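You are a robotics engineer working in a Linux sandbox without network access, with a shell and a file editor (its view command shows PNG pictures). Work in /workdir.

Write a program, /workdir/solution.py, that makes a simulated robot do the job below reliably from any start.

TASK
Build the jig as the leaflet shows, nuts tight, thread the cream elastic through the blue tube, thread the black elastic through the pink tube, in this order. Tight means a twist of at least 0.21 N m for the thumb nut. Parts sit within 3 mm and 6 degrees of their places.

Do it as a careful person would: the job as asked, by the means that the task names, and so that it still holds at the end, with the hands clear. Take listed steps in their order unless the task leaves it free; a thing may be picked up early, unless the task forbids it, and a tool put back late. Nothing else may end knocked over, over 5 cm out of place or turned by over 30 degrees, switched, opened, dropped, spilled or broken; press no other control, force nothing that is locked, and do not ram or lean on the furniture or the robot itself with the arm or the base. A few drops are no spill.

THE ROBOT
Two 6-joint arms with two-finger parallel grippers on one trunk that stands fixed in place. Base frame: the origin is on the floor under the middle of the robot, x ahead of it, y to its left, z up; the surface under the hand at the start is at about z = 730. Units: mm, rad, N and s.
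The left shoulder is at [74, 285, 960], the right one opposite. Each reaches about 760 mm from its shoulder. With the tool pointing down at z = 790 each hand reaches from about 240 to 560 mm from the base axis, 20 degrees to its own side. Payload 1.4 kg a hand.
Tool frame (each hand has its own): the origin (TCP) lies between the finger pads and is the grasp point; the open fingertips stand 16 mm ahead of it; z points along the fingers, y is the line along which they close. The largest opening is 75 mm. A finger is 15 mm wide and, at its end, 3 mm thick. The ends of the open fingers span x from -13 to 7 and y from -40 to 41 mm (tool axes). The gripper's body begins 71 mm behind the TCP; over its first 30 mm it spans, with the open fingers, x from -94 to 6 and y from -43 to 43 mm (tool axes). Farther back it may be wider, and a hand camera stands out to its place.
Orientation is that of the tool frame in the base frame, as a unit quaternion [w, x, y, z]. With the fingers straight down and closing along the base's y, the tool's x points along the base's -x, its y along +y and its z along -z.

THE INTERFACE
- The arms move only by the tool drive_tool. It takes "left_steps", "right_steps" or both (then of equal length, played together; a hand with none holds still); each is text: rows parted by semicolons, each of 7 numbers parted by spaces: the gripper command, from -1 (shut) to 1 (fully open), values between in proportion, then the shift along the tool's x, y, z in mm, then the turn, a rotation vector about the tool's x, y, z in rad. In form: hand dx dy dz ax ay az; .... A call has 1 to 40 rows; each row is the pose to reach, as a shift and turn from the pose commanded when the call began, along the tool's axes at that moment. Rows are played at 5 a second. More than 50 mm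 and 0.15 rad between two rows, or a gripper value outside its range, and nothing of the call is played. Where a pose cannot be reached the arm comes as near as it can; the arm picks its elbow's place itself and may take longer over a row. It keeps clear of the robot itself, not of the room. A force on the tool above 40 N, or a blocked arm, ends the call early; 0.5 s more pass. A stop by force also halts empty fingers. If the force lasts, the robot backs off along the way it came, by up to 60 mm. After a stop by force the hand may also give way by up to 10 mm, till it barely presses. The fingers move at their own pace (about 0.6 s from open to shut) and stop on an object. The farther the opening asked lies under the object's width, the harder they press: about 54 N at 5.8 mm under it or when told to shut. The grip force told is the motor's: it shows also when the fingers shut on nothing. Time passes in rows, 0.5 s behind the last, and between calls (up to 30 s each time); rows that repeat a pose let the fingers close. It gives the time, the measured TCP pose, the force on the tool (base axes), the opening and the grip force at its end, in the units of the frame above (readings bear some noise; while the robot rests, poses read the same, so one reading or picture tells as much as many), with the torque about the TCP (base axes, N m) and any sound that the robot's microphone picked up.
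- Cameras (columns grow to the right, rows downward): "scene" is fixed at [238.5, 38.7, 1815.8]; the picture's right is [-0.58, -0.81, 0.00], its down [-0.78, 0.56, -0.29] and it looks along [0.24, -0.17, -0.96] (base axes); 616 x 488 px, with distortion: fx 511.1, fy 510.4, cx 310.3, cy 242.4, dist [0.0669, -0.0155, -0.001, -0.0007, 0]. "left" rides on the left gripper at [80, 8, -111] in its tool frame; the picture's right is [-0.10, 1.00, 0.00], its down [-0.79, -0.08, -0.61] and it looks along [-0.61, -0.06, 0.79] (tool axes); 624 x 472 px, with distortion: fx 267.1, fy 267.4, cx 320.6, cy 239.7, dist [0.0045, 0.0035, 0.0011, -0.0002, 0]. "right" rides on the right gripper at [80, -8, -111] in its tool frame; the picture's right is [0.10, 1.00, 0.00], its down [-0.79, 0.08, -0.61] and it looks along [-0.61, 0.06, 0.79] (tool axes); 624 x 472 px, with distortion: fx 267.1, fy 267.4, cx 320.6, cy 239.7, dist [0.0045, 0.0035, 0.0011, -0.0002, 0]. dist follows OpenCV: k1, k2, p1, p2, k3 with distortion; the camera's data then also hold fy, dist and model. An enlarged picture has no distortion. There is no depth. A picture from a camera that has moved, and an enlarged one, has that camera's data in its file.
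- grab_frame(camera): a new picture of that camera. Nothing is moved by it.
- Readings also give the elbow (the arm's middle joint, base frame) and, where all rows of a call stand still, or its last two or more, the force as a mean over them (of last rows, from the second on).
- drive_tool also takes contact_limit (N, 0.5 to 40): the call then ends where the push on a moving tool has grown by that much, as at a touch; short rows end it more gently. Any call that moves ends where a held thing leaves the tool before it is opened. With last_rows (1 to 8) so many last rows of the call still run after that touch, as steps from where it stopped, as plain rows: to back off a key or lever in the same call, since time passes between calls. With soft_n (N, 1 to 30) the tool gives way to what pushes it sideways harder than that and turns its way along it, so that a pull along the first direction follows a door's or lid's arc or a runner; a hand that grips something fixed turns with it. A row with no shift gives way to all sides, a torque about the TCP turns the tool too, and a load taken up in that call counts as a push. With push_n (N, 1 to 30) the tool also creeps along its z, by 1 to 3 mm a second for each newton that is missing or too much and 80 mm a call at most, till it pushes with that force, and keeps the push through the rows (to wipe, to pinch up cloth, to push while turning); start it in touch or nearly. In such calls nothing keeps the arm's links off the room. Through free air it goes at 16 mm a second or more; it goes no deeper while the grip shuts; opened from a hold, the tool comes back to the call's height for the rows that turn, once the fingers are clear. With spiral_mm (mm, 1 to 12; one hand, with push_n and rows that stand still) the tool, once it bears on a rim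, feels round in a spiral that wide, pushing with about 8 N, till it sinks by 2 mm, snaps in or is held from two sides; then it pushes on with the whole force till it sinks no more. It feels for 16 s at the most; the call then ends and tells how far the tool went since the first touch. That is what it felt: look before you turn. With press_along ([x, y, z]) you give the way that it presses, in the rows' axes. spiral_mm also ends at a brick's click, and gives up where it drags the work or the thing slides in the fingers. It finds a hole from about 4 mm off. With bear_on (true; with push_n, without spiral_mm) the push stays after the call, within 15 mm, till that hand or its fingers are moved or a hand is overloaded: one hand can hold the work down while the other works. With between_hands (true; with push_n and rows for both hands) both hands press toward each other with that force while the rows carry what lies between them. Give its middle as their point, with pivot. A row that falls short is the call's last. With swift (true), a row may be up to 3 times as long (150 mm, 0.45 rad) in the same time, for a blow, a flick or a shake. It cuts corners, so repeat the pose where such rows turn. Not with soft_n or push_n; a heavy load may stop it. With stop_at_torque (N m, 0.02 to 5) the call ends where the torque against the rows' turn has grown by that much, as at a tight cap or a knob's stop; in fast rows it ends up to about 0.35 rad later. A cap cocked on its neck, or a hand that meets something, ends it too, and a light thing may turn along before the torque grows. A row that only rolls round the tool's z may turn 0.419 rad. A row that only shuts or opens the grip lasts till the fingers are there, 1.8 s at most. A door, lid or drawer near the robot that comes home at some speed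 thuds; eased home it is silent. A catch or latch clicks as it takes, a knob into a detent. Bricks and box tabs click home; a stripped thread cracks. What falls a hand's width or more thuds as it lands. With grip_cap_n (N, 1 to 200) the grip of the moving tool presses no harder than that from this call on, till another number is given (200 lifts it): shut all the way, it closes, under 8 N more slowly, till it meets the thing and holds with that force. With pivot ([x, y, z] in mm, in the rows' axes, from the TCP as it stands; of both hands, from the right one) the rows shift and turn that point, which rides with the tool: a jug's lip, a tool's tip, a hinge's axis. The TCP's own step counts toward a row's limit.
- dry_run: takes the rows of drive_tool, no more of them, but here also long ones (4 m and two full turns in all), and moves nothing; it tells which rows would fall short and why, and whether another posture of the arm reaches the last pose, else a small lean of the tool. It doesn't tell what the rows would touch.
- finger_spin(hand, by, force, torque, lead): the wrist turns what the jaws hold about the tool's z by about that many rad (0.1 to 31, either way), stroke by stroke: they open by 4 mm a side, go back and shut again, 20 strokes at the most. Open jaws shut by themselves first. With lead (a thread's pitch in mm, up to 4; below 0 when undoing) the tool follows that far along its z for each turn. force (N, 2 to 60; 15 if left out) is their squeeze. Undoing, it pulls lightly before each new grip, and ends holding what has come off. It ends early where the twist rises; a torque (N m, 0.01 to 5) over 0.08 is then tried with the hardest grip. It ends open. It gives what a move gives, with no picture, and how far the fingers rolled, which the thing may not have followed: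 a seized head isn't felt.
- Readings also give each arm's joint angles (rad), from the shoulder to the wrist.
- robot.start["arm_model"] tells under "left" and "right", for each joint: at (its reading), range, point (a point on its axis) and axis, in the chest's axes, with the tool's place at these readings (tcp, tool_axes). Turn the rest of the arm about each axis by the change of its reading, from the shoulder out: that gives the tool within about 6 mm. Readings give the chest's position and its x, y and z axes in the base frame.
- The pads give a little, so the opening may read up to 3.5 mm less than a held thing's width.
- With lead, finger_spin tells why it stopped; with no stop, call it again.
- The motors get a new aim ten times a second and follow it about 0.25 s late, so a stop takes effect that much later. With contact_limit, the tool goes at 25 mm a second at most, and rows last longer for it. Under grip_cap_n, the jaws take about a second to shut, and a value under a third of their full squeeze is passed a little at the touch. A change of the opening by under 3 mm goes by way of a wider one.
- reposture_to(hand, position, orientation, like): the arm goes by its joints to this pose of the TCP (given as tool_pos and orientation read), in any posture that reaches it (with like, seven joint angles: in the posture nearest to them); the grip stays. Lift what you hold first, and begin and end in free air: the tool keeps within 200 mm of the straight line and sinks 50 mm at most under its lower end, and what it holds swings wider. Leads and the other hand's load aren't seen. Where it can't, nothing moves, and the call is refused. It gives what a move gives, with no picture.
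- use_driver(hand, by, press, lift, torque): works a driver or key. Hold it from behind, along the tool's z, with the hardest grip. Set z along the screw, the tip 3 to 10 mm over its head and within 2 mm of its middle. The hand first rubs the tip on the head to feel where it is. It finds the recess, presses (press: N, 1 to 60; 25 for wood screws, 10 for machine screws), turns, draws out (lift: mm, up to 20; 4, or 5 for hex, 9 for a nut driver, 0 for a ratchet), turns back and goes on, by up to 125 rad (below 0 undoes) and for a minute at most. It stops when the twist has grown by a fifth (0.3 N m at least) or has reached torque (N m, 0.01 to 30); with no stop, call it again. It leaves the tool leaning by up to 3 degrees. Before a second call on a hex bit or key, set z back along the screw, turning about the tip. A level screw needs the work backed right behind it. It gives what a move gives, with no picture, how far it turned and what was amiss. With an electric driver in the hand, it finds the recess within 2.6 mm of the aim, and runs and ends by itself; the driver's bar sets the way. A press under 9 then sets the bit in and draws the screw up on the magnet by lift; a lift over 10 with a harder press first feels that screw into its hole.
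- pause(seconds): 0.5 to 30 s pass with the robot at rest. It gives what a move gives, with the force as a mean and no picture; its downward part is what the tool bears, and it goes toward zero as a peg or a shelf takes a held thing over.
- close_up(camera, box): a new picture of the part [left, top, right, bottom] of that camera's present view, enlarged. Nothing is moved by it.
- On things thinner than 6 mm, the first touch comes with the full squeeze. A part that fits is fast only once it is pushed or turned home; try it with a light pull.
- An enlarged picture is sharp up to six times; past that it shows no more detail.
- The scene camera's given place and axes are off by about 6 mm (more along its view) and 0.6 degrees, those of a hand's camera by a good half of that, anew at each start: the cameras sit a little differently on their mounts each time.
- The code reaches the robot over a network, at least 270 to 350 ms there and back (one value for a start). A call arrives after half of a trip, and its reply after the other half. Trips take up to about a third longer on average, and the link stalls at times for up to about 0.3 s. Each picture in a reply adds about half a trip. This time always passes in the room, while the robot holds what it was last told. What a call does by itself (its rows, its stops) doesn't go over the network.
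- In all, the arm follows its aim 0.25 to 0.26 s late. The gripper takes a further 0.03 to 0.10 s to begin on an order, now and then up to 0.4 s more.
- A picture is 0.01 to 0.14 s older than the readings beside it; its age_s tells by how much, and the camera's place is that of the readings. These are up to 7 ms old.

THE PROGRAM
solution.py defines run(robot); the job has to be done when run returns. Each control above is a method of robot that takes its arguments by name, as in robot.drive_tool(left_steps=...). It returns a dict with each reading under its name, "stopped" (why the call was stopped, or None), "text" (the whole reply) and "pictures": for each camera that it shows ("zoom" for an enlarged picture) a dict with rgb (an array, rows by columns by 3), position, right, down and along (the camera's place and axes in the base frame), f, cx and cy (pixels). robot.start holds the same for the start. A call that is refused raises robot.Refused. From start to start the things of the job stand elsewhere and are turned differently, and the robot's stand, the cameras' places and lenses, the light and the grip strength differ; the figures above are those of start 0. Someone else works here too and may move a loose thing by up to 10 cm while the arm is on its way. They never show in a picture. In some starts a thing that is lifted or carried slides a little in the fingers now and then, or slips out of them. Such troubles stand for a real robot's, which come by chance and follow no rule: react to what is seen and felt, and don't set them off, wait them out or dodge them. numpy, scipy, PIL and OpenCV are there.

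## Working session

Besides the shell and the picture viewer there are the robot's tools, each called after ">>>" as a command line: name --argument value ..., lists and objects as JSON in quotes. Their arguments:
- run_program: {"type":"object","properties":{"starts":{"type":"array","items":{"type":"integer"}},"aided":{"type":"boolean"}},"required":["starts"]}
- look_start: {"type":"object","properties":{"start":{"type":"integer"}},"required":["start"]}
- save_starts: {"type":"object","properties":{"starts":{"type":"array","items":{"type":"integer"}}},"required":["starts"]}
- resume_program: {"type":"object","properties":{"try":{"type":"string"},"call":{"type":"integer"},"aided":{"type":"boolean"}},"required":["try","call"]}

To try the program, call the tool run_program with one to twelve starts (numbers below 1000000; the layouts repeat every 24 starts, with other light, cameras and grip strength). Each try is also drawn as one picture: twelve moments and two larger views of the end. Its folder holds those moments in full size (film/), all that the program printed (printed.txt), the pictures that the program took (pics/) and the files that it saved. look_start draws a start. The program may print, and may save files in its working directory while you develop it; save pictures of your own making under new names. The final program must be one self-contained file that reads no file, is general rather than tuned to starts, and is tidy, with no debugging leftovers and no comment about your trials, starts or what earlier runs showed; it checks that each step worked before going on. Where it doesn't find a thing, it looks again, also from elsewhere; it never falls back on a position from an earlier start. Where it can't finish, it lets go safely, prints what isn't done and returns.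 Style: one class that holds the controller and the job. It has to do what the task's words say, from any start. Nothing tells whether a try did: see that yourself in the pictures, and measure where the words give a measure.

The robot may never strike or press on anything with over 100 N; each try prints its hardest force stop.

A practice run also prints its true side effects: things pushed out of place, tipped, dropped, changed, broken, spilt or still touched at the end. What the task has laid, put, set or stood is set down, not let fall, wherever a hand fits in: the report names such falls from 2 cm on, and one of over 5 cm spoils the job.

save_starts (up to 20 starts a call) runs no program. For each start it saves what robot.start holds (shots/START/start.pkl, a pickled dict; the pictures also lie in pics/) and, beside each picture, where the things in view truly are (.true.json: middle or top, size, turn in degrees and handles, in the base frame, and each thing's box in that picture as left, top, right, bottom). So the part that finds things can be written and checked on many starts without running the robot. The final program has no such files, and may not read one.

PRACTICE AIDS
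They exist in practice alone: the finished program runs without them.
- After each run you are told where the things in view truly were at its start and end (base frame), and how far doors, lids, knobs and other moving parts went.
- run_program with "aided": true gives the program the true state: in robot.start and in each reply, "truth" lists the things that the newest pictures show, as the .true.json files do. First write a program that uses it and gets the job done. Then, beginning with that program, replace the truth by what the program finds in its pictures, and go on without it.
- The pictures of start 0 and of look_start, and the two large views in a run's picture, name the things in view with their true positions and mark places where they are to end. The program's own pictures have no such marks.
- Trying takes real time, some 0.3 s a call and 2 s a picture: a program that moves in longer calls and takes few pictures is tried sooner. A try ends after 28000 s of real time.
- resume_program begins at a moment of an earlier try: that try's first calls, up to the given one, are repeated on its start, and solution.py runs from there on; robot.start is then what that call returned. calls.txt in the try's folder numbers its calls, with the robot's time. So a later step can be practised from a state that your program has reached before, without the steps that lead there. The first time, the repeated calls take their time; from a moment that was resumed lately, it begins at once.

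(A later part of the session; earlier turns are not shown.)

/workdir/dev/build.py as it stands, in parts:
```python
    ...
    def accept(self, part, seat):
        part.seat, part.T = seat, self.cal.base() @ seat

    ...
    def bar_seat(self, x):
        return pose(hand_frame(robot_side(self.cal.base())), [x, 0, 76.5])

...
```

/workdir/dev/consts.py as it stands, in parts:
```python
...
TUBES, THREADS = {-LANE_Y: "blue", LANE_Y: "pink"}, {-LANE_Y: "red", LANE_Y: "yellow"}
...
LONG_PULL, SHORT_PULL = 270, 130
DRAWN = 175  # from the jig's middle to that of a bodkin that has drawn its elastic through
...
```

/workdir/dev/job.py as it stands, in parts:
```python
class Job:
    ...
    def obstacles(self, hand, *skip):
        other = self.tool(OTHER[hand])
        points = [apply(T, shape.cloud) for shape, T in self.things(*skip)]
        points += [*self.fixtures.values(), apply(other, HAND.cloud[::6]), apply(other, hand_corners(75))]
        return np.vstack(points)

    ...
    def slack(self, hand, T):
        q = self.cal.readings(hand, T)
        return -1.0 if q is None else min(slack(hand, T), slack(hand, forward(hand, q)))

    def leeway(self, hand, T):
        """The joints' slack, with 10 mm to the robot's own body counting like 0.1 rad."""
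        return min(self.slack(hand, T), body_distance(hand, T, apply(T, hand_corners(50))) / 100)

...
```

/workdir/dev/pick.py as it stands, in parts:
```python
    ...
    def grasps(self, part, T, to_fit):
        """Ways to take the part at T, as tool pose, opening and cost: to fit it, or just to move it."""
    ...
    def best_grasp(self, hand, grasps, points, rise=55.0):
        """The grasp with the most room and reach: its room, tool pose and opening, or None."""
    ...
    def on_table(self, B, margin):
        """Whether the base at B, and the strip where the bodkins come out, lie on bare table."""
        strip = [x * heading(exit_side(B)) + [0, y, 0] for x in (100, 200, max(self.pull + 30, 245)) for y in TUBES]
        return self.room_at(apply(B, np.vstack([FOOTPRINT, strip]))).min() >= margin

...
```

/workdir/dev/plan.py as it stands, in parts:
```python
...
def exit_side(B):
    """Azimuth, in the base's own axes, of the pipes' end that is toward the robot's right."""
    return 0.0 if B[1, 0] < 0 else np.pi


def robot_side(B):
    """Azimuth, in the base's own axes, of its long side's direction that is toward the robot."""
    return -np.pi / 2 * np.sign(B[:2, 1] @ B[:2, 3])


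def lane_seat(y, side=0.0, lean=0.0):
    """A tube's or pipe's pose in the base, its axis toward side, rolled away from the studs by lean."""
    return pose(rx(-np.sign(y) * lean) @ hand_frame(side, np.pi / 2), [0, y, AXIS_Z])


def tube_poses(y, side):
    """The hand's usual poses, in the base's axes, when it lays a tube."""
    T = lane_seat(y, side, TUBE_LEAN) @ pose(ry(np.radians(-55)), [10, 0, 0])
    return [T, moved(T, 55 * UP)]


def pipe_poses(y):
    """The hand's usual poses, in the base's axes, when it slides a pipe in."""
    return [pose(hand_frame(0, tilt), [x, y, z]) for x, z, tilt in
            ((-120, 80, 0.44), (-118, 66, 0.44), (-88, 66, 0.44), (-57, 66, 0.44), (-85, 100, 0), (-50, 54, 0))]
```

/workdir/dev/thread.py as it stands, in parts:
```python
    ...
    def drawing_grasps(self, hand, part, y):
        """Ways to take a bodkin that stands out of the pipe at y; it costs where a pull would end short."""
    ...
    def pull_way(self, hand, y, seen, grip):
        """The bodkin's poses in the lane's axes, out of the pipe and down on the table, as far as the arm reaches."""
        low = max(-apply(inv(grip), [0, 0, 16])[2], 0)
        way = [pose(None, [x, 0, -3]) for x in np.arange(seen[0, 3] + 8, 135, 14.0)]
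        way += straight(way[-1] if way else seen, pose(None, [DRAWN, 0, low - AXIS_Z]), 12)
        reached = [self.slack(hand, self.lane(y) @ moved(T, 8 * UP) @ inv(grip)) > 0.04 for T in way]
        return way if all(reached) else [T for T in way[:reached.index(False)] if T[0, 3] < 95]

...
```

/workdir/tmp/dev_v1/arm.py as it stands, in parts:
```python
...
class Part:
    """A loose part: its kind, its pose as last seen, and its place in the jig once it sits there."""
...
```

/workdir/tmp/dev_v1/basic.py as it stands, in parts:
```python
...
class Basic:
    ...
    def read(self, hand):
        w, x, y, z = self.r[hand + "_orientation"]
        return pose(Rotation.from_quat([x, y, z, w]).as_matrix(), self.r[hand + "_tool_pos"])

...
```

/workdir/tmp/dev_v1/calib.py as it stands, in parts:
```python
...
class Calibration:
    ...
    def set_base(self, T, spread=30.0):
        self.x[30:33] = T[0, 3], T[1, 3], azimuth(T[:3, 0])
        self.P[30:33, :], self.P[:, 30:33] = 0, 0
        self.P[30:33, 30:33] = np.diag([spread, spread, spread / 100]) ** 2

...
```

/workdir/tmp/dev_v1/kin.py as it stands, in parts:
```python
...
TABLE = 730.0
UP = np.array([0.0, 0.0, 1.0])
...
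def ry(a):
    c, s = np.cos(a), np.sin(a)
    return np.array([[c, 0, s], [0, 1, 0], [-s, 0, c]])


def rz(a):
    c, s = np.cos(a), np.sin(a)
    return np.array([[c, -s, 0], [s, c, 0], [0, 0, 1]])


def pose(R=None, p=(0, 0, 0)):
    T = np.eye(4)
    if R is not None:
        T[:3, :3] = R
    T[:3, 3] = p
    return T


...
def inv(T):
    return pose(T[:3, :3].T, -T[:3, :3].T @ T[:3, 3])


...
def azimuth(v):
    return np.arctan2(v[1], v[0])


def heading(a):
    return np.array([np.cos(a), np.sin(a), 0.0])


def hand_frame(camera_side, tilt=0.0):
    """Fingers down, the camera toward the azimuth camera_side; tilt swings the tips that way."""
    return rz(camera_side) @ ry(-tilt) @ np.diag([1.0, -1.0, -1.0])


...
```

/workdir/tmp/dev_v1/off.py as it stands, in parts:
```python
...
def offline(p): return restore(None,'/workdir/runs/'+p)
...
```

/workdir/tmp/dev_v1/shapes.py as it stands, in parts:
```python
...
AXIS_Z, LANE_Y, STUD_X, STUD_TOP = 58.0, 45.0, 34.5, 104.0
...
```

```bash
cd /workdir; grep -v "^ *[0-9.]* #[0-9]*  *\(line\|settle\|fingers\) " runs/036_start39/log.txt | cut -c1-220 | head -120; echo ......; grep -n "!!\|choose_site\|^no \|^the " runs/036_start15/log.txt | cut -c1-200 | head -60
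```

```text
   0.0 #0  work
   0.0 #0   survey
   0.0 #0    face_table
   0.0 #1    park right
   2.2 #2     travel right [306.9 -218.5 990.0|z 0.00 0.00 -1.00] off [1.  2.2 4.4] 1.2deg F [-0.6  0.8 -1.3] w 75.20 -> None cpu 0.0
   2.2 #2    overview
   2.2 #2     scan left kit 0 0
   5.1 #3      travel left [401.4 91.5 995.0|z 0.26 -0.16 -0.95] off [-2.1 -0.5 -0.8] 0.3deg F [-3.6  1.6 -1.3] w 0.20 -> None cpu 0.0
   5.1 #4      look left v0 zoom 1.0 cpu 0.1
   7.6 #5      travel left [434.5 159.5 995.0|z 0.29 -0.11 -0.95] off [1.8 2.1 1.1] 0.4deg F [-3.8  0.8 -1.4] w 0.20 -> None cpu 0.0
   7.6 #6      look left v1 zoom 1.0 cpu 0.0
  10.5 #7      travel left [417.7 315.1 995.0|z 0.19 0.01 -0.98] off [ 0.5  2.  -1.1] 0.7deg F [2.8 0.  0.8] w 0.20 -> None cpu 0.0
  10.5 #8      look left v2 zoom 1.0 cpu 0.1
  13.6 #9      travel left [319.5 222.8 995.0|z -0.12 0.03 -0.99] off [-2.9 -1.7  0. ] 1.0deg F [-3.2  0.6 -0.8] w 0.20 -> None cpu 0.0
  13.6 #10      look left v3 zoom 1.0 cpu 0.1
  13.6 #10     scan -> (v0,v1,v2,v3)
  13.6 #10     locate_base (v0,v1,v2,v3)
  13.6 #10      base_in v3 -> [-0.1 -0.  -0.1 -0.   0.  -0. ] fit(0.83 n475 c1.00 [484.5 393.5 725.8|z 0.02 -0.00 1.00]) cpu 0.1
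  13.6 #10    overview -> (v0,v1,v2,v3)
  13.6 #10    take_stock (v0,v1,v2,v3)
  13.6 #10     map_table (v0,v1,v2,v3) kit
  13.6 #10    calibrate left
  20.2 #11     travel left [363.2 363.2 918.8|z 0.69 0.15 -0.71] off [-0.3  1.1  4.5] 0.9deg F [2.  0.2 1. ] w 0.20 -> None cpu 0.0
  20.2 #12     look left v4 zoom 2.3 cpu 0.0
  20.2 #12     base_in v4 1.00 -> [-0.4  0.3 -0.2  0.   0.1  0. ] fit(0.85 n436 c0.97 [493.2 396.1 727.8|z 0.01 -0.01 1.00]) cpu 0.6
  25.2 #13     travel left [417.9 382.8 931.5|z 0.43 0.17 -0.89] off [ 0.4 -0.9 -2.2] 0.2deg F [-2.  -0.6 -2. ] w 0.20 -> None cpu 0.1
  25.2 #14     look left v5 zoom 2.2 cpu 0.0
  25.2 #14     base_in v5 1.00 -> [-0.6  0.4  0.5  0.1  0.2  0.1] fit(0.88 n450 c0.93 [492.1 393.0 730.2|z 0.01 -0.01 1.00]) cpu 0.5
  28.7 #15     travel left [433.6 483.5 913.3|z 0.36 -0.38 -0.85] off [-2.6  2.7  0. ] 0.7deg F [-1.5 -2.   0. ] w 0.20 -> None cpu 0.0
  28.7 #16     look left v6 zoom 2.0 cpu 0.0
  28.7 #16     base_in v6 1.00 -> [ 0.1  0.3 -0.1  0.1 -0.1 -0.1] fit(0.90 n434 c0.99 [497.6 396.2 729.6|z -0.00 -0.00 1.00]) cpu 0.4
  34.2 #17     travel left [448.0 382.4 941.6|z 0.37 0.08 -0.93] off [ 1.6 -1.1  1.2] 0.5deg F [2.2 0.8 0.8] w 0.20 -> None cpu 0.1
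  34.2 #18     look left v7 zoom 2.4 cpu 0.0
  34.2 #18     base_in v7 0.40 -> [ 1.8  0.   0.4  0.1 -0.1 -0.2] fit(0.80 n453 c0.95 [499.5 394.7 730.7|z -0.00 -0.00 1.00]) cpu 0.2
  38.7 #19     travel left [417.7 373.0 929.3|z 0.46 0.02 -0.89] off [ 0.9 -1.5  1.2] 0.4deg F [ 2.7 -0.2  0.8] w 0.20 -> None cpu 0.0
  38.7 #20     look left v8 zoom 2.4 cpu 0.0
  38.7 #20     base_in v8 0.40 -> [ 1.1 -0.3 -0.4  0.   0.  -0.1] fit(0.84 n412 c0.96 [499.4 393.6 730.0|z -0.00 0.00 1.00]) cpu 0.2
  42.3 #21     travel left [470.7 287.1 911.6|z 0.17 0.50 -0.85] off [-1.9 -5.  -2.2] 0.8deg F [-2.4  2.1 -1. ] w 0.20 -> None cpu 0.0
  42.3 #22     look left v9 zoom 2.2 cpu 0.0
  42.3 #22     base_in v9 0.40 -> [-0.4 -0.1  0.3  0.1  0.2  0.2] fit(0.90 n408 c0.97 [496.7 394.6 730.9|z 0.01 -0.01 1.00]) cpu 0.2
  42.3 #22    take_stock (v0,v1,v2,v3)
  42.3 #22     map_table (v0,v1,v2,v3) kit
  42.3 #22    find_tips left
  49.3 #23     travel left [359.5 318.0 900.0|z -0.29 -0.02 -0.96] off [ 0.6  1.9 -1.3] 0.5deg F [ 3.3  0.  -0.9] w 75.00 -> None cpu 0.1
  49.3 #24     look left v10 zoom 2.7 cpu 0.0
  49.3 #24   CHECKPOINT survey 24 MB 209
  49.3 #24   set_base_right
  49.3 #24    read_front
  49.3 #24     viewpoint left [479.7 348.9 755. ] 260 -1.97 0.65
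  53.9 #25      travel left [445.0 286.5 882.5|z 0.34 0.55 -0.77] off [-0.   0.4 -0.4] 0.3deg F [ 3.3 -0.4 -0.7] w 75.00 -> None cpu 0.1
  53.9 #26     look left v11 zoom 2.1 cpu 0.0
  53.9 #26     base_in v11 0.40 -> [ 2.  -0.4  0.8  0.1 -0.3 -0.1] fit(0.83 n395 c1.00 [501.5 393.5 731.0|z -0.01 0.00 1.00]) cpu 0.1
  53.9 #26    choose_site
  53.9 #26    !! choose_site no place for the base within reach
  53.9 #26   !! set_base_right no place for the base within reach
no place for the base within reach
  53.9 #26   free_hand right
  53.9 #26   free_hand left
  53.9 #26   set_base_right
  53.9 #26    choose_site
  53.9 #26    choose_site -> ([439.5 272.0 730.0|z 0.00 0.00 1.00],(blue@527,224,pink@442,151,nut@355,326))
  53.9 #26    shift blue@527,224
  53.9 #26     pick left blue@527,224 False
  77.2 #27      travel left [527.3 223.9 824.9|z 0.00 0.00 -1.00] off [2.3 3.4 2.8] 0.6deg F [-3.2 -0.7 -0.2] w 71.70 -> None cpu 0.1
  77.2 #27      sight left blue@527,224 False
  77.2 #28       look left v12 zoom 2.9 cpu 0.0
  77.2 #28      sight -> True
  77.2 #28      close_on left blue@528,226 [528.1 226.4 769.9|z -0.00 0.00 -1.00]
  85.4 #32      close_on -> True
  85.4 #32     pick -> True
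  85.4 #32     put_down left
  85.4 #32      free_spot left blue@528,226 [528.1 226.4 753.9|z 0.00 -0.00 1.00]
  85.4 #32      free_spot -> [293.2 193.1 753.9|z -0.00 -0.00 1.00]
  85.4 #32      touch_down left [293.2 193.1 753.9|z -0.00 -0.00 1.00]
  91.3 #33       travel left [293.5 193.0 799.9|z 0.00 -0.00 -1.00] off [-1.5  1.2 -1.1] 0.4deg F [ 0.6 -0.2  0.8] w 43.50 -> None cpu 0.2
  93.6 #34      let_go left 67.50 [ 0.  0. 60.]
  96.6 #36    choose_site
  96.6 #36    choose_site -> ([439.5 272.0 730.0|z 0.00 0.00 1.00],(pink@442,151,nut@355,326))
  96.6 #36    shift pink@442,151
  96.6 #36     pick left pink@442,151 False
 107.2 #37      travel left [442.2 151.5 824.8|z 0.00 0.00 -1.00] off [-2.2 -1.   1.3] 0.3deg F [-1.5  1.1  0. ] w 72.00 -> None cpu 0.0
 107.2 #37      sight left pink@442,151 False
 107.2 #38       look left v13 zoom 3.0 cpu 0.0
 107.2 #38      sight -> True
 107.2 #38      close_on left pink@442,151 [441.5 150.9 769.6|z -0.00 -0.00 -1.00]
 115.0 #42      close_on -> True
 115.0 #42     pick -> True
 115.0 #42     put_down left
 115.0 #42      free_spot left pink@442,151 [441.5 150.9 753.6|z -0.00 0.00 -1.00]
 115.0 #42      free_spot -> [419.0 106.2 753.6|z -0.00 0.00 -1.00]
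 115.0 #42      touch_down left [419.0 106.2 753.6|z -0.00 0.00 -1.00]
 117.3 #43       travel left [418.5 106.4 799.6|z 0.00 -0.00 -1.00] off [-1.3  0.5  1.1] 0.1deg F [-3.   2.2  0.5] w 43.30 -> None cpu 0.0
 119.6 #44      let_go left 67.30 [ 0.  0. 60.]
 122.5 #46    choose_site
 122.5 #46    choose_site -> ([439.5 272.0 730.0|z 0.00 0.00 1.00],(nut@355,326))
 122.5 #46    shift nut@355,326
 122.5 #46     pick left nut@355,326 False
 130.4 #47      travel left [355.0 326.2 803.5|z 0.00 0.00 -1.00] off [-3.8  3.1 -0.2] 0.8deg F [ 1.8  0.  -1. ] w 54.40 -> None cpu 0.1
 130.4 #47      sight left nut@355,326 False
 130.4 #48       look left v14 zoom 3.8 cpu 0.1
 130.4 #48       nut 0.73 turned over 0.30
 130.4 #48      sight -> True
 130.4 #48      close_on left nut@360,326 [359.7 326.0 748.9|z -0.00 -0.00 -1.00]
 138.2 #52      close_on -> True
 138.2 #52     pick -> True
 138.2 #52     put_down left
 138.2 #52      free_spot left nut@360,326 [359.7 326.0 738.3|z -0.00 -0.00 1.00]
 138.2 #52      free_spot -> [345.3 139.2 738.3|z -0.00 0.00 1.00]
 138.2 #52      touch_down left [345.3 139.2 738.3|z -0.00 0.00 1.00]
 141.4 #53          TEXT drive_tool stopped in row 9 (left hand): the held thing left the tool; the commanded pose is now the measured one
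 141.4 #53       !! travel the thumb nut slipped out of the fingers
 141.4 #53      !! touch_down the thumb nut slipped out of the fingers
 141.4 #53     !! put_down the thumb nut slipped out of the fingers
 141.4 #53    !! shift the thumb nut slipped out of the fingers
 141.4 #53   !! set_base_right the thumb nut slipped out of the fingers
the thumb nut slipped out of the fingers
 141.4 #53   free_hand right
 141.4 #53   free_hand left
 143.1 #54   set_base_right
 143.1 #54    choose_site
......
53:  52.9 #26    choose_site
54:  52.9 #26    !! choose_site no place for the base within reach
55:  52.9 #26   !! set_base_right no place for the base within reach
56:no place for the base within reach
60:  52.9 #26    choose_site
61:  52.9 #26    choose_site -> ([435.9 277.8 730.0|z 0.00 0.00 1.00],(blue@527,223,nut@356,324))
82:  91.3 #36    choose_site
83:  91.3 #36    choose_site -> ([435.9 277.8 730.0|z 0.00 0.00 1.00],(nut@356,324))
105: 113.3 #46    choose_site
106: 113.3 #46    choose_site -> ([435.9 277.8 730.0|z 0.00 0.00 1.00],())
129: 143.3 #61    choose_site
130: 143.3 #61    choose_site -> ([435.9 277.8 730.0|z 0.00 0.00 1.00],())
153: 170.4 #77    choose_site
154: 170.4 #77    choose_site -> ([435.9 277.8 730.0|z 0.00 0.00 1.00],())
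177: 197.4 #93    choose_site
178: 197.4 #93    choose_site -> ([435.9 277.8 730.0|z 0.00 0.00 1.00],())
201: 224.9 #109    choose_site
202: 224.9 #109    choose_site -> ([435.9 277.8 730.0|z 0.00 0.00 1.00],())
225: 253.2 #125    choose_site
226: 253.2 #125    choose_site -> ([435.9 277.8 730.0|z 0.00 0.00 1.00],())
249: 281.4 #141    choose_site
250: 281.4 #141    choose_site -> ([435.9 277.8 730.0|z 0.00 0.00 1.00],())
273: 309.3 #157    choose_site
274: 309.3 #157    choose_site -> ([435.9 277.8 730.0|z 0.00 0.00 1.00],())
297: 335.7 #172    choose_site
298: 335.7 #172    choose_site -> ([435.9 277.8 730.0|z 0.00 0.00 1.00],())
321: 362.7 #188    choose_site
322: 362.7 #188    choose_site -> ([435.9 277.8 730.0|z 0.00 0.00 1.00],())
345: 388.3 #203   !! set_base_right the base couldn't be brought within reach
346:the base couldn't be brought within reach
350: 388.3 #203    choose_site
351: 388.3 #203    choose_site -> ([435.9 277.8 730.0|z 0.00 0.00 1.00],())
374: 415.1 #219    choose_site
375: 415.1 #219    choose_site -> ([435.9 277.8 730.0|z 0.00 0.00 1.00],())
398: 442.2 #235    choose_site
399: 442.2 #235    choose_site -> ([435.9 277.8 730.0|z 0.00 0.00 1.00],())
422: 470.0 #251    choose_site
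423: 470.0 #251    choose_site -> ([435.9 277.8 730.0|z 0.00 0.00 1.00],())
446: 499.0 #267    choose_site
447: 499.0 #267    choose_site -> ([435.9 277.8 730.0|z 0.00 0.00 1.00],())
470: 527.3 #283    choose_site
471: 527.3 #283    choose_site -> ([435.9 277.8 730.0|z 0.00 0.00 1.00],())
494: 554.7 #299    choose_site
495: 554.7 #299    choose_site -> ([435.9 277.8 730.0|z 0.00 0.00 1.00],())
518: 582.5 #315    choose_site
519: 582.5 #315    choose_site -> ([435.9 277.8 730.0|z 0.00 0.00 1.00],())
542: 611.1 #331    choose_site
543: 611.1 #331    choose_site -> ([435.9 277.8 730.0|z 0.00 0.00 1.00],())
566: 638.8 #347    choose_site
567: 638.8 #347    choose_site -> ([435.9 277.8 730.0|z 0.00 0.00 1.00],())
590: 666.9 #363    choose_site
591: 666.9 #363    choose_site -> ([435.9 277.8 730.0|z 0.00 0.00 1.00],())
614: 694.8 #379    choose_site
615: 694.8 #379    choose_site -> ([435.9 277.8 730.0|z 0.00 0.00 1.00],())
638: 722.7 #395   !! set_base_right the base couldn't be brought within reach
639:the base couldn't be brought within reach
643: 722.7 #395    choose_site
644: 722.7 #395    choose_site -> ([435.9 277.8 730.0|z 0.00 0.00 1.00],())
667: 750.4 #411    choose_site
668: 750.4 #411    choose_site -> ([435.9 277.8 730.0|z 0.00 0.00 1.00],())
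```

```bash
cd /workdir; sed -n 105,200p runs/036_start15/log.txt | cut -c1-200; tail -30 runs/036_start39/log.txt | cut -c1-200 | grep -v "^  \|Trace"
```

```text
 113.3 #46    choose_site
 113.3 #46    choose_site -> ([435.9 277.8 730.0|z 0.00 0.00 1.00],())
 113.3 #46    drag [435.9 277.8 730.0|z 0.00 0.00 1.00]
 120.7 #47     travel left [467.1 403.0 859.0|z 0.17 0.39 -0.91] off [-0.8  2.8 -2.3] 0.8deg F [-0.1 -0.1 -0.2] w 37.40 -> None cpu 0.2
 120.7 #48     look left v14 zoom 1.8 cpu 0.0
 120.7 #48     base_in v14 0.30 -> [0.4 1.8 0.6 0.3 0.  0.1] fit(0.81 n345 c0.83 [501.7 394.9 730.6|z -0.00 -0.01 1.00]) cpu 0.1
 124.9 #50     fingers left 0 -> 16.90
 124.9 #50     slide_base left [501.6 394.6 730.6|z -0.00 -0.01 1.00] list9
 128.9 #51      slid [429.5 289.7 730.0|z 0.00 0.00 1.00] 13.51 0.06 [ 5.2  2.8 -9.5]
 130.7 #52      slid [430.2 285.8 730.0|z 0.00 0.00 1.00] 9.86 0.02 [ 3.3  3.4 -8.6]
 132.5 #53      slid [429.5 280.1 730.0|z 0.00 0.00 1.00] 6.80 0.01 [-0.5  5.4 -6.8]
 134.1 #54      slid [429.4 276.6 730.0|z 0.00 0.00 1.00] 6.60 0.02 [-1.9  4.3 -7.5]
 135.7 #55      slid [429.6 276.6 730.0|z 0.00 0.00 1.00] 6.33 0.02 [-2.4  4.6 -7.7]
 137.3 #56      slid [429.9 276.9 730.0|z 0.00 0.00 1.00] 5.98 0.02 [-3.9  4.4 -4.6]
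 138.7 #57      line left [409.6 304.4 805.3|z 0.31 0.23 -0.92] off [-1.4  1.6 -1. ] 0.5deg F [ 1.9  2.5 -3.4] w 16.90 -> True
 138.7 #57     let_go left 38.00 [ 0.  0. 70.]
 140.1 #58      fingers left 38.00 -> 37.70
 141.5 #59      line left [408.2 306.0 874.3|z 0.31 0.24 -0.92] off [5.6 0.4 3.7] 1.5deg F [ 0.7  0.2 -1.7] w 37.70 -> True
 141.5 #59    look_at_base left
 141.5 #59     viewpoint left [428.6 278.7 765. ] 290
 143.3 #60      travel left [377.0 263.1 930.7|z 0.41 0.10 -0.91] off [-2.1 -0.2  1.7] 0.5deg F [2.1 0.3 0. ] w 37.70 -> None cpu 0.0
 143.3 #61     look left v15 zoom 2.3 cpu 0.1
 143.3 #61     base_in v15 1.00 -> [ 0.2 -1.1 -0.1 -0.2 -0.  -0. ] fit(0.80 n395 c0.93 [423.9 281.6 729.9|z 0.00 0.00 1.00]) cpu 0.2
 143.3 #61    look_at_base -> (v15,[424.1 281.4 729.9|z 0.00 0.00 1.00])
 143.3 #61    choose_site
 143.3 #61    choose_site -> ([435.9 277.8 730.0|z 0.00 0.00 1.00],())
 143.3 #61    drag [435.9 277.8 730.0|z 0.00 0.00 1.00]
 146.5 #62     travel left [406.5 311.4 859.0|z 0.38 0.18 -0.91] off [-2.1  1.2 -6.2] 1.3deg F [1.1 0.3 1.4] w 37.70 -> None cpu 0.0
 146.5 #63     look left v16 zoom 1.8 cpu 0.0
 146.5 #63     base_in v16 0.30 -> [-0.9  0.1 -0.2 -0.1  0.1  0.1] fit(0.82 n355 c0.85 [425.2 283.8 729.8|z 0.00 -0.00 1.00]) cpu 0.1
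 150.8 #65     fingers left 0 -> 16.90
 150.8 #65     slide_base left [425.1 283.8 729.8|z 0.00 -0.00 1.00] ([435.9 277.8 730.0|z 0.00 0.00 1.00])
 153.0 #66      slid [419.9 279.1 730.0|z 0.00 0.00 1.00] 15.99 0.00 [ -1.    1.9 -10.9]
 155.0 #67      slid [420.8 278.9 730.0|z 0.00 0.00 1.00] 15.11 0.00 [-4.4  2.5 -4.9]
 157.0 #68      slid [421.5 278.6 730.0|z 0.00 0.00 1.00] 14.36 0.00 [-8.1  1.7 -1.4]
 158.8 #69      slid [422.9 278.2 730.0|z 0.00 0.00 1.00] 13.00 0.00 [-10.3   3.    0.1]
 160.6 #70      slid [425.1 278.5 730.0|z 0.00 0.00 1.00] 10.83 0.01 [-11.3   2.9   2.3]
 162.4 #71      slid [427.5 278.7 730.0|z 0.00 0.00 1.00] 8.46 0.02 [-11.7   2.2   2.6]
 165.8 #73      line left [409.3 307.1 798.3|z 0.14 0.20 -0.97] off [-2.6  0.2 -0.2] 0.5deg F [-3.4  1.8 -0.9] w 17.40 -> True
 165.8 #73     let_go left 38.00 [ 0.  0. 70.]
 167.2 #74      fingers left 38.00 -> 38.20
 168.6 #75      line left [406.7 307.3 868.1|z 0.14 0.20 -0.97] off [ 5.1 -0.9  2.4] 1.6deg F [-0.3 -0.6 -1.2] w 38.20 -> True
 168.6 #75    look_at_base left
 168.6 #75     viewpoint left [426.3 279.1 765. ] 290
 170.4 #76      travel left [381.6 248.9 930.7|z 0.36 0.22 -0.91] off [ 0.4 -0.8  3.8] 0.6deg F [ 1.3 -0.8  1.3] w 38.20 -> None cpu 0.0
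 170.4 #77     look left v17 zoom 2.4 cpu 0.0
 170.4 #77     base_in v17 1.00 -> [ 1.2 -0.2 -0.3 -0.  -0.2  0. ] fit(0.81 n366 c0.87 [423.9 281.5 729.7|z -0.00 0.00 1.00]) cpu 0.2
 170.4 #77    look_at_base -> (v17,[424.0 281.4 729.7|z -0.00 0.00 1.00])
 170.4 #77    choose_site
 170.4 #77    choose_site -> ([435.9 277.8 730.0|z 0.00 0.00 1.00],())
 170.4 #77    drag [435.9 277.8 730.0|z 0.00 0.00 1.00]
 173.5 #78     travel left [405.7 312.3 859.0|z 0.39 0.17 -0.91] off [-4.2  3.8 -3.6] 1.2deg F [ 0.1 -1.3  0.2] w 38.20 -> None cpu 0.0
 173.5 #79     look left v18 zoom 1.9 cpu 0.1
 173.5 #79     base_in v18 0.30 -> [-0.4 -0.3 -0.2 -0.2  0.1  0.1] fit(0.89 n355 c0.85 [424.1 283.1 729.8|z 0.00 0.00 1.00]) cpu 0.2
 177.7 #81     fingers left 0 -> 16.90
 177.7 #81     slide_base left [424.0 283.0 729.8|z 0.00 0.00 1.00] ([435.9 277.8 730.0|z 0.00 0.00 1.00])
 180.0 #82      slid [419.1 278.1 730.0|z 0.00 0.00 1.00] 16.79 0.00 [ -2.9   0.7 -10.1]
 182.0 #83      slid [420.0 277.8 730.0|z 0.00 0.00 1.00] 15.89 0.00 [-6.4  2.7 -3.6]
 184.0 #84      slid [420.9 277.6 730.0|z 0.00 0.00 1.00] 15.01 0.00 [-8.8  1.2 -2.4]
 185.8 #85      slid [422.5 277.9 730.0|z 0.00 0.00 1.00] 13.40 0.00 [-10.3   0.9   0.8]
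 187.6 #86      slid [425.1 278.1 730.0|z 0.00 0.00 1.00] 10.76 0.01 [-11.1   2.1   2.4]
 189.4 #87      slid [427.2 279.0 730.0|z 0.00 0.00 1.00] 8.75 0.02 [-12.5   2.5   2.5]
 192.8 #89      line left [409.6 305.4 797.6|z 0.14 0.19 -0.97] off [-2.5 -0.1 -0.1] 0.7deg F [-2.5  1.2 -0.7] w 17.60 -> True
 192.8 #89     let_go left 38.00 [ 0.  0. 70.]
 194.2 #90      fingers left 38.00 -> 38.40
 195.6 #91      line left [407.1 305.3 867.4|z 0.13 0.20 -0.97] off [ 5.4 -0.2  1.3] 1.4deg F [-0.3  0.7 -0.9] w 38.40 -> True
 195.6 #91    look_at_base left
 195.6 #91     viewpoint left [426.3 279.2 765. ] 290
 197.4 #92      travel left [381.7 249.0 930.7|z 0.36 0.22 -0.91] off [-1.6 -1.2  2.4] 0.5deg F [1.5 0.4 0.6] w 38.40 -> None cpu 0.0
 197.4 #93     look left v19 zoom 2.3 cpu 0.1
 197.4 #93     base_in v19 1.00 -> [ 1.2  0.3 -0.5  0.1 -0.2  0.1] fit(0.80 n384 c0.91 [425.1 279.0 729.4|z -0.00 0.00 1.00]) cpu 0.2
 197.4 #93    look_at_base -> (v19,[425.1 279.1 729.5|z -0.00 0.00 1.00])
 197.4 #93    choose_site
 197.4 #93    choose_site -> ([435.9 277.8 730.0|z 0.00 0.00 1.00],())
 197.4 #93    drag [435.9 277.8 730.0|z 0.00 0.00 1.00]
 200.6 #94     travel left [406.7 310.0 859.0|z 0.39 0.17 -0.91] off [-3.1  3.1 -3.4] 1.3deg F [-0.1 -0.4  0.4] w 38.40 -> None cpu 0.0
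 200.6 #95     look left v20 zoom 1.9 cpu 0.0
 200.6 #95     base_in v20 0.30 -> [-0.5 -0.2 -0.1 -0.2  0.1  0.1] fit(0.88 n354 c0.85 [424.8 280.9 730.0|z 0.00 0.00 1.00]) cpu 0.2
 204.8 #97     fingers left 0 -> 16.80
 204.8 #97     slide_base left [424.7 280.8 729.9|z 0.00 -0.00 1.00] ([435.9 277.8 730.0|z 0.00 0.00 1.00])
 207.1 #98      slid [418.8 277.5 730.0|z 0.00 0.00 1.00] 17.05 0.00 [-1.6 -0.2 -9.8]
 209.1 #99      slid [419.4 277.2 730.0|z 0.00 0.00 1.00] 16.50 0.00 [-5.5  1.3 -5.5]
 211.1 #100      slid [420.1 277.5 730.0|z 0.00 0.00 1.00] 15.74 0.00 [-7.5  1.4 -2. ]
 213.1 #101      slid [422.0 277.8 730.0|z 0.00 0.00 1.00] 13.84 0.00 [-9.6  1.4 -1.1]
 214.9 #102      slid [424.7 278.5 730.0|z 0.00 0.00 1.00] 11.14 0.01 [-11.5   1.   -0.7]
 216.7 #103      slid [426.5 278.7 730.0|z 0.00 0.00 1.00] 9.41 0.02 [-11.2   3.1   1.2]
 220.3 #105      line left [410.9 306.1 797.0|z 0.12 0.19 -0.97] off [-2.4  0.2 -0.1] 0.6deg F [-2.3  2.6 -1.3] w 17.40 -> True
 220.3 #105     let_go left 38.00 [ 0.  0. 70.]
 221.7 #106      fingers left 38.00 -> 38.50
 223.1 #107      line left [408.5 306.3 866.9|z 0.11 0.19 -0.97] off [3.4 1.4 1.5] 1.6deg F [-0.2 -0.2 -0.7] w 38.50 -> True
 223.1 #107    look_at_base left
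 223.1 #107     viewpoint left [425.5 279.3 765. ] 290
 224.9 #108      travel left [380.8 249.1 930.7|z 0.36 0.22 -0.91] off [-2.1 -2.5  3.3] 0.6deg F [2.2 1.3 1. ] w 38.50 -> None cpu 0.0
 224.9 #109     look left v21 zoom 2.4 cpu 0.1
 224.9 #109     base_in v21 1.00 -> [ 1.1 -0.  -0.4  0.  -0.2  0. ] fit(0.82 n380 c0.90 [423.6 277.6 729.5|z -0.00 0.00 1.00]) cpu 0.2
 224.9 #109    look_at_base -> (v21,[423.7 277.8 729.6|z -0.00 0.00 1.00])
 177.7 #70     look left v16 zoom 2.3 cpu 0.1
 177.7 #70     base_in v16 1.00 -> [ 0.4 -1.  -0.2 -0.2 -0.1 -0. ] fit(0.85 n378 c0.89 [427.5 274.3 729.8|z 0.00 0.00 1.00]) cpu 0.2
 177.7 #70    look_at_base -> (v16,[427.7 274.3 729.8|z 0.00 0.00 1.00])
 177.7 #70   CHECKPOINT set_base_right 70 MB 209
<run_path>.DevStop: enough

 177.7 #70   END cpu 47 blue@292,193 pink@419,106 pipe@686,135 pipe@523,-20
 177.7 #70   bar@597,139 bar@774,342 nut@343,137 nut@667,-12
 177.7 #70   base [428.4 275.0 730.0|z 0.00 0.00 1.00] -65.11 x [0. 0. 0. 0. 0. 0.] [0. 0. 0.]
```

```bash
cd /workdir; ls runs/036_start*/state*; cat > tmp/c2.py <<'E'
exec(open('/workdir/dev/off.py').read())
def parts(self,B):
    hand, d = self.builder, heading(exit_side(B))
    r={'pipe':min(self.leeway(hand, B @ T) for y in TUBES for T in pipe_poses(y))}
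    for s in (-1, 1):
        lane = s * LANE_Y * np.array([0, 1, 0])
        turning = [pose(hand_frame(robot_side(B) + a), [s * STUD_X, 0, 135]) for a in (-1, 0, 1)]
        feeding = [pose(hand_frame(azimuth(-d), -0.6), lane - x * d + 75 * UP) for x in (50, 205)]
        drawing = [pose(hand_frame(azimuth(-d), -0.1), lane + x * d + 62 * UP) for x in (62, self.pull)]
        r['lay%d'%s] = max(min(self.leeway(hand, B @ T) for T in tube_poses(s * LANE_Y, a)) for a in (0, np.pi))
        r['turn%d'%s]=min(self.slack(hand, B @ T) for T in turning)
        for i,T in enumerate(feeding): r['feed%d_%d'%(s,i)]=self.leeway("left", B @ T)
        for i,T in enumerate(drawing): r['draw%d_%d'%(s,i)]=self.leeway(hand, B @ T)
    k=min(r,key=r.get); return '%5.2f %-8s'%(r[k],k)
for run in ('036_start15/state_24.pkl','036_start39/state_24.pkl'):
  job=offline(run); job.pull=SHORT_PULL
  print(np.degrees(job.cal.x[12:24]))
  for yaw in (-60,-66,-72,-78):
    print('yaw',yaw)
    for y in range(300,170,-25):
        print(y,*[parts(job,pose(rz(np.radians(yaw)),[x,y,TABLE]))+('*' if job.on_table(pose(rz(np.radians(yaw)),[x,y,TABLE]),15) else ' ') for x in range(410,490,15)])
E
python3 tmp/c2.py
```

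```text
runs/036_start15/state_24.pkl
runs/036_start15/state_651.pkl
runs/036_start39/state_24.pkl
runs/036_start39/state_70.pkl
runs/036_start63/state_24.pkl
runs/036_start63/state_72.pkl
[ 0.    0.    0.   -0.04 -0.52 -0.12 -1.92  0.4   1.83  0.25  0.17  0.27]
yaw -60
300  0.07 feed-1_1*  0.11 feed-1_1*  0.16 feed-1_1*  0.15 pipe    * -1.00 draw1_1 * -1.00 draw1_1 *
275  0.09 pipe    *  0.09 pipe    *  0.08 pipe    *  0.06 draw1_1 * -1.00 draw1_1 * -1.00 draw1_1 *
250 -0.00 pipe    * -0.00 pipe    * -0.01 pipe    * -1.00 draw1_1 * -1.00 draw1_1 * -1.00 draw1_1 *
225 -0.10 pipe    * -0.09 pipe    * -0.09 pipe    * -1.00 draw1_1 * -1.00 draw1_1 * -1.00 draw1_1 *
200 -0.19 pipe    * -0.18 pipe    * -1.00 draw1_1 * -1.00 draw1_1 * -1.00 draw1_1 * -1.00 draw1_1 *
175 -0.28 pipe    * -1.00 draw1_1 * -1.00 draw1_1 * -1.00 draw1_1 * -1.00 draw1_1 * -1.00 draw-1_1*
yaw -66
300 -0.03 feed-1_1*  0.01 feed-1_1*  0.05 feed-1_1*  0.08 feed-1_1*  0.07 draw1_1 * -1.00 draw1_1 *
275  0.04 feed-1_1*  0.08 feed-1_1*  0.12 feed-1_1*  0.15 feed-1_1* -1.00 draw1_1 * -1.00 draw1_1 *
250  0.12 feed-1_1*  0.13 pipe    *  0.13 pipe    *  0.09 draw1_1 * -1.00 draw1_1 * -1.00 draw1_1 *
225  0.04 pipe    *  0.04 pipe    *  0.04 pipe    * -1.00 draw1_1 * -1.00 draw1_1 * -1.00 draw1_1 *
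200 -0.05 pipe      -0.04 pipe    * -0.07 draw1_1 * -1.00 draw1_1 * -1.00 draw1_1 * -1.00 draw1_1 *
175 -0.14 pipe      -0.13 pipe      -1.00 draw1_1   -1.00 draw1_1 * -1.00 draw1_1 * -1.00 draw1_0 *
yaw -72
300 -0.12 feed-1_1* -0.08 feed-1_1* -0.05 feed-1_1* -0.02 feed-1_1*  0.01 feed-1_1* -0.12 draw1_1 *
275 -0.06 feed-1_1* -0.02 feed-1_1*  0.01 feed-1_1*  0.04 feed-1_1*  0.07 feed-1_1* -1.00 draw1_1 *
250  0.01 feed-1_1*  0.05 feed-1_1*  0.08 feed-1_1*  0.11 feed-1_1* -0.13 draw1_1 * -1.00 draw1_1 *
225  0.09 feed-1_1   0.13 feed-1_1   0.16 feed-1_1*  0.08 draw1_1 * -1.00 draw1_1 * -1.00 draw1_1 *
200  0.09 pipe       0.09 pipe       0.09 pipe      -1.00 draw1_1 * -1.00 draw1_1 * -1.00 draw1_1 *
175 -0.00 pipe       0.01 pipe      -1.00 draw1_1   -1.00 draw1_1   -1.00 draw1_1   -1.00 draw1_1 *
yaw -78
300 -0.20 feed-1_1* -0.17 feed-1_1* -0.14 feed-1_1* -0.11 feed-1_1* -0.09 feed-1_1* -0.06 feed-1_1*
275 -0.14 feed-1_1* -0.11 feed-1_1* -0.08 feed-1_1* -0.06 feed-1_1* -0.03 feed-1_1* -0.00 feed-1_1*
250 -0.08 feed-1_1  -0.05 feed-1_1  -0.02 feed-1_1*  0.01 feed-1_1*  0.03 feed-1_1* -1.00 draw1_1 *
225 -0.01 feed-1_1   0.02 feed-1_1   0.05 feed-1_1   0.08 feed-1_1  -0.09 draw1_1 * -1.00 draw1_1 *
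200  0.07 feed-1_1   0.10 feed-1_1   0.13 feed-1_1   0.04 draw1_1   -1.00 draw1_1   -1.00 draw1_1 *
175  0.13 pipe       0.14 pipe       0.08 draw1_1   -1.00 draw1_1   -1.00 draw1_1   -1.00 draw1_1  
[ 0.    0.    0.   -0.15 -0.61  0.09 -1.93  0.42  1.73  0.2   0.17  0.27]
yaw -60
300  0.07 feed-1_1*  0.12 feed-1_1*  0.16 feed-1_1*  0.15 pipe    * -1.00 draw1_1 * -1.00 draw1_1 *
275  0.09 pipe    *  0.09 pipe    *  0.08 pipe    *  0.06 draw1_1 * -1.00 draw1_1 * -1.00 draw1_1 *
250 -0.00 pipe    * -0.00 pipe    * -0.01 pipe    * -1.00 draw1_1 * -1.00 draw1_1 * -1.00 draw1_1 *
225 -0.10 pipe    * -0.09 pipe    * -0.09 pipe    * -1.00 draw1_1 * -1.00 draw1_1 * -1.00 draw1_1 *
200 -0.19 pipe    * -0.18 pipe    * -1.00 draw1_1 * -1.00 draw1_1 * -1.00 draw1_1 * -1.00 draw1_1 *
175 -0.28 pipe      -1.00 draw1_1 * -1.00 draw1_1 * -1.00 draw1_1 * -1.00 draw1_1 * -1.00 draw-1_1*
yaw -66
300 -0.03 feed-1_1*  0.01 feed-1_1*  0.05 feed-1_1*  0.09 feed-1_1*  0.07 draw1_1 * -1.00 draw1_1 *
275  0.04 feed-1_1*  0.08 feed-1_1*  0.12 feed-1_1*  0.16 feed-1_1* -1.00 draw1_1 * -1.00 draw1_1 *
250  0.12 feed-1_1*  0.13 pipe    *  0.13 pipe    *  0.09 draw1_1 * -1.00 draw1_1 * -1.00 draw1_1 *
225  0.04 pipe    *  0.04 pipe    *  0.04 pipe    * -1.00 draw1_1 * -1.00 draw1_1 * -1.00 draw1_1 *
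200 -0.05 pipe      -0.04 pipe    * -0.08 draw1_1 * -1.00 draw1_1 * -1.00 draw1_1 * -1.00 draw1_1 *
175 -0.14 pipe      -0.13 pipe      -1.00 draw1_1   -1.00 draw1_1 * -1.00 draw1_1 * -1.00 draw1_0 *
yaw -72
300 -0.12 feed-1_1* -0.08 feed-1_1* -0.05 feed-1_1* -0.02 feed-1_1*  0.01 feed-1_1* -0.13 draw1_1 *
275 -0.06 feed-1_1* -0.02 feed-1_1*  0.01 feed-1_1*  0.05 feed-1_1*  0.08 feed-1_1* -1.00 draw1_1 *
250  0.02 feed-1_1*  0.05 feed-1_1*  0.08 feed-1_1*  0.12 feed-1_1* -0.14 draw1_1 * -1.00 draw1_1 *
225  0.10 feed-1_1   0.13 feed-1_1   0.16 feed-1_1*  0.08 draw1_1 * -1.00 draw1_1 * -1.00 draw1_1 *
200  0.09 pipe       0.09 pipe       0.09 pipe      -1.00 draw1_1 * -1.00 draw1_1 * -1.00 draw1_1 *
175 -0.00 pipe       0.01 pipe      -1.00 draw1_1   -1.00 draw1_1   -1.00 draw1_1   -1.00 draw1_1 *
yaw -78
300 -0.20 feed-1_1* -0.17 feed-1_1* -0.14 feed-1_1* -0.11 feed-1_1* -0.08 feed-1_1* -0.06 feed-1_1*
275 -0.14 feed-1_1* -0.11 feed-1_1* -0.08 feed-1_1* -0.05 feed-1_1* -0.03 feed-1_1* -0.00 feed-1_1*
250 -0.08 feed-1_1  -0.05 feed-1_1  -0.02 feed-1_1*  0.01 feed-1_1*  0.04 feed-1_1* -1.00 draw1_1 *
225 -0.01 feed-1_1   0.02 feed-1_1   0.05 feed-1_1   0.08 feed-1_1  -0.09 draw1_1 * -1.00 draw1_1 *
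200  0.08 feed-1_1   0.10 feed-1_1   0.13 feed-1_1   0.04 draw1_1   -1.00 draw1_1   -1.00 draw1_1 *
175  0.13 pipe       0.14 pipe       0.08 draw1_1   -1.00 draw1_1   -1.00 draw1_1   -1.00 draw1_1  
```

```bash
cd /workdir; cat > tmp/c3.py <<'E'
exec(open('/workdir/dev/off.py').read())
job=offline('036_start39/state_70.pkl'); hand='left'
print([(p.kind,p.T[:2,3].round()) for p in job.parts])
# grasps of the loose parts
for p in job.parts:
    for fit in (True,False):
        c=job.best_grasp(hand, job.grasps(p,p.T,fit), job.obstacles(hand,p))
        print(p.kind,p.T[:2,3].round(),fit,None if c is None else (round(c[0],1),c[1][:3,2],round(job.slack(hand,c[1]),2)))
def build(job,B):
    job.cal.set_base(B); job.parts=[]
    for y,k in TUBES.items():
        for kind,seat in ((k,lane_seat(y)),('pipe',lane_seat(y))):
            p=Part(kind,B); job.parts.append(p); job.accept(p,seat)
    for x in (STUD_X,-STUD_X):
        p=Part('bar',B); job.parts.append(p); job.accept(p,job.bar_seat(x))
        p=Part('nut',B); job.parts.append(p); job.accept(p,pose(hand_frame(0)@ry(np.pi),[x,0,89.7]))
for x,yy,yaw in ((425,278,-65),(440,275,-65),(455,275,-66),(465,275,-68),(475,275,-68),(455,300,-60)):
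    build(job,pose(rz(np.radians(yaw)),[x,yy,TABLE]))
    for y in TUBES:
        part=Part('red',job.lane(y)@pose(None,[3,0,-7])); job.parts.append(part); out=[]
        for i in range(5):
            seen=inv(job.lane(y))@part.T
            if seen[0,3]>DRAWN-25: out.append('done'); break
            c=job.best_grasp(hand, job.drawing_grasps(hand,part,y), job.obstacles(hand,part),60)
            if c is None or c[0]<1: out.append('FAIL %s'%(c and round(c[0],1))); break
            way=job.pull_way(hand,y,seen,inv(c[1])@part.T); g=inv(job.lane(y))@c[1]
            out.append('x%.0f tilt%.2f room%.0f ->%.0f'%(g[0,3],g[0,2],c[0],way[-1][0,3])); part.T=job.lane(y)@way[-1]
        job.parts.remove(part)
        print(x,yy,yaw,y,out)
E
python3 tmp/c3.py
```

```text
[('blue', array([292., 193.])), ('pink', array([419., 106.])), ('pipe', array([686., 135.])), ('pipe', array([523., -20.])), ('bar', array([597., 139.])), ('bar', array([774., 342.])), ('nut', array([343., 137.])), ('nut', array([667., -12.]))]
blue [292. 193.] True (np.float64(13.8), array([ 0.21, -0.79, -0.57]), np.float64(0.3))
blue [292. 193.] False (np.float64(17.9), array([ 0.,  0., -1.]), np.float64(0.8))
pink [419. 106.] True (np.float64(19.1), array([ 0.82, -0.  , -0.57]), np.float64(0.61))
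pink [419. 106.] False (np.float64(34.5), array([ 0.,  0., -1.]), np.float64(0.7))
pipe [686. 135.] True (np.float64(27.7), array([ 0.88,  0.23, -0.42]), np.float64(0.84))
pipe [686. 135.] False (40.0, array([ 0.79, -0.21, -0.57]), np.float64(0.83))
pipe [523. -20.] True (np.float64(39.5), array([ 0.88,  0.23, -0.42]), np.float64(0.6))
pipe [523. -20.] False (40.0, array([ 0.56, -0.32, -0.77]), np.float64(1.03))
bar [597. 139.] True None
bar [597. 139.] False (np.float64(22.5), array([ 0.5 ,  0.4 , -0.77]), np.float64(0.62))
bar [774. 342.] True None
bar [774. 342.] False (np.float64(-13.9), array([ 0.79, -0.21, -0.57]), np.float64(0.14))
nut [343. 137.] True (np.float64(18.4), array([ 0.,  0., -1.]), np.float64(0.9))
nut [343. 137.] False (np.float64(18.4), array([ 0.,  0., -1.]), np.float64(0.9))
nut [667. -12.] True None
nut [667. -12.] False (np.float64(15.1), array([ 0.66, -0.38, -0.64]), np.float64(0.3))
425 278 -65 -45.0 ['x60 tilt0.00 room6 ->175', 'done']
425 278 -65 45.0 ['x60 tilt0.00 room6 ->81', 'x66 tilt0.00 room12 ->175', 'done']
440 275 -65 -45.0 ['x61 tilt-0.10 room9 ->95', 'x67 tilt-0.10 room15 ->175', 'done']
440 275 -65 45.0 ['x60 tilt0.00 room6 ->67', 'x75 tilt0.20 room13 ->175', 'done']
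455 275 -66 -45.0 ['x64 tilt-0.10 room12 ->81', 'x67 tilt-0.10 room15 ->175', 'done']
455 275 -66 45.0 ['x60 tilt0.00 room6 ->53', 'x74 tilt0.34 room6 ->175', 'done']
465 275 -68 -45.0 ['x61 tilt-0.10 room9 ->81', 'x67 tilt-0.10 room15 ->175', 'done']
465 275 -68 45.0 ['x60 tilt0.00 room6 ->39', 'x76 tilt0.10 room18 ->89', 'x75 tilt0.20 room13 ->175', 'done']
475 275 -68 -45.0 ['x61 tilt-0.10 room9 ->81', 'x67 tilt-0.10 room15 ->175', 'done']
475 275 -68 45.0 ['FAIL -6.6']
455 300 -60 -45.0 ['x61 tilt-0.10 room9 ->81', 'x67 tilt-0.10 room15 ->175', 'done']
455 300 -60 45.0 ['x60 tilt0.00 room6 ->53', 'x74 tilt0.34 room6 ->175', 'done']
```

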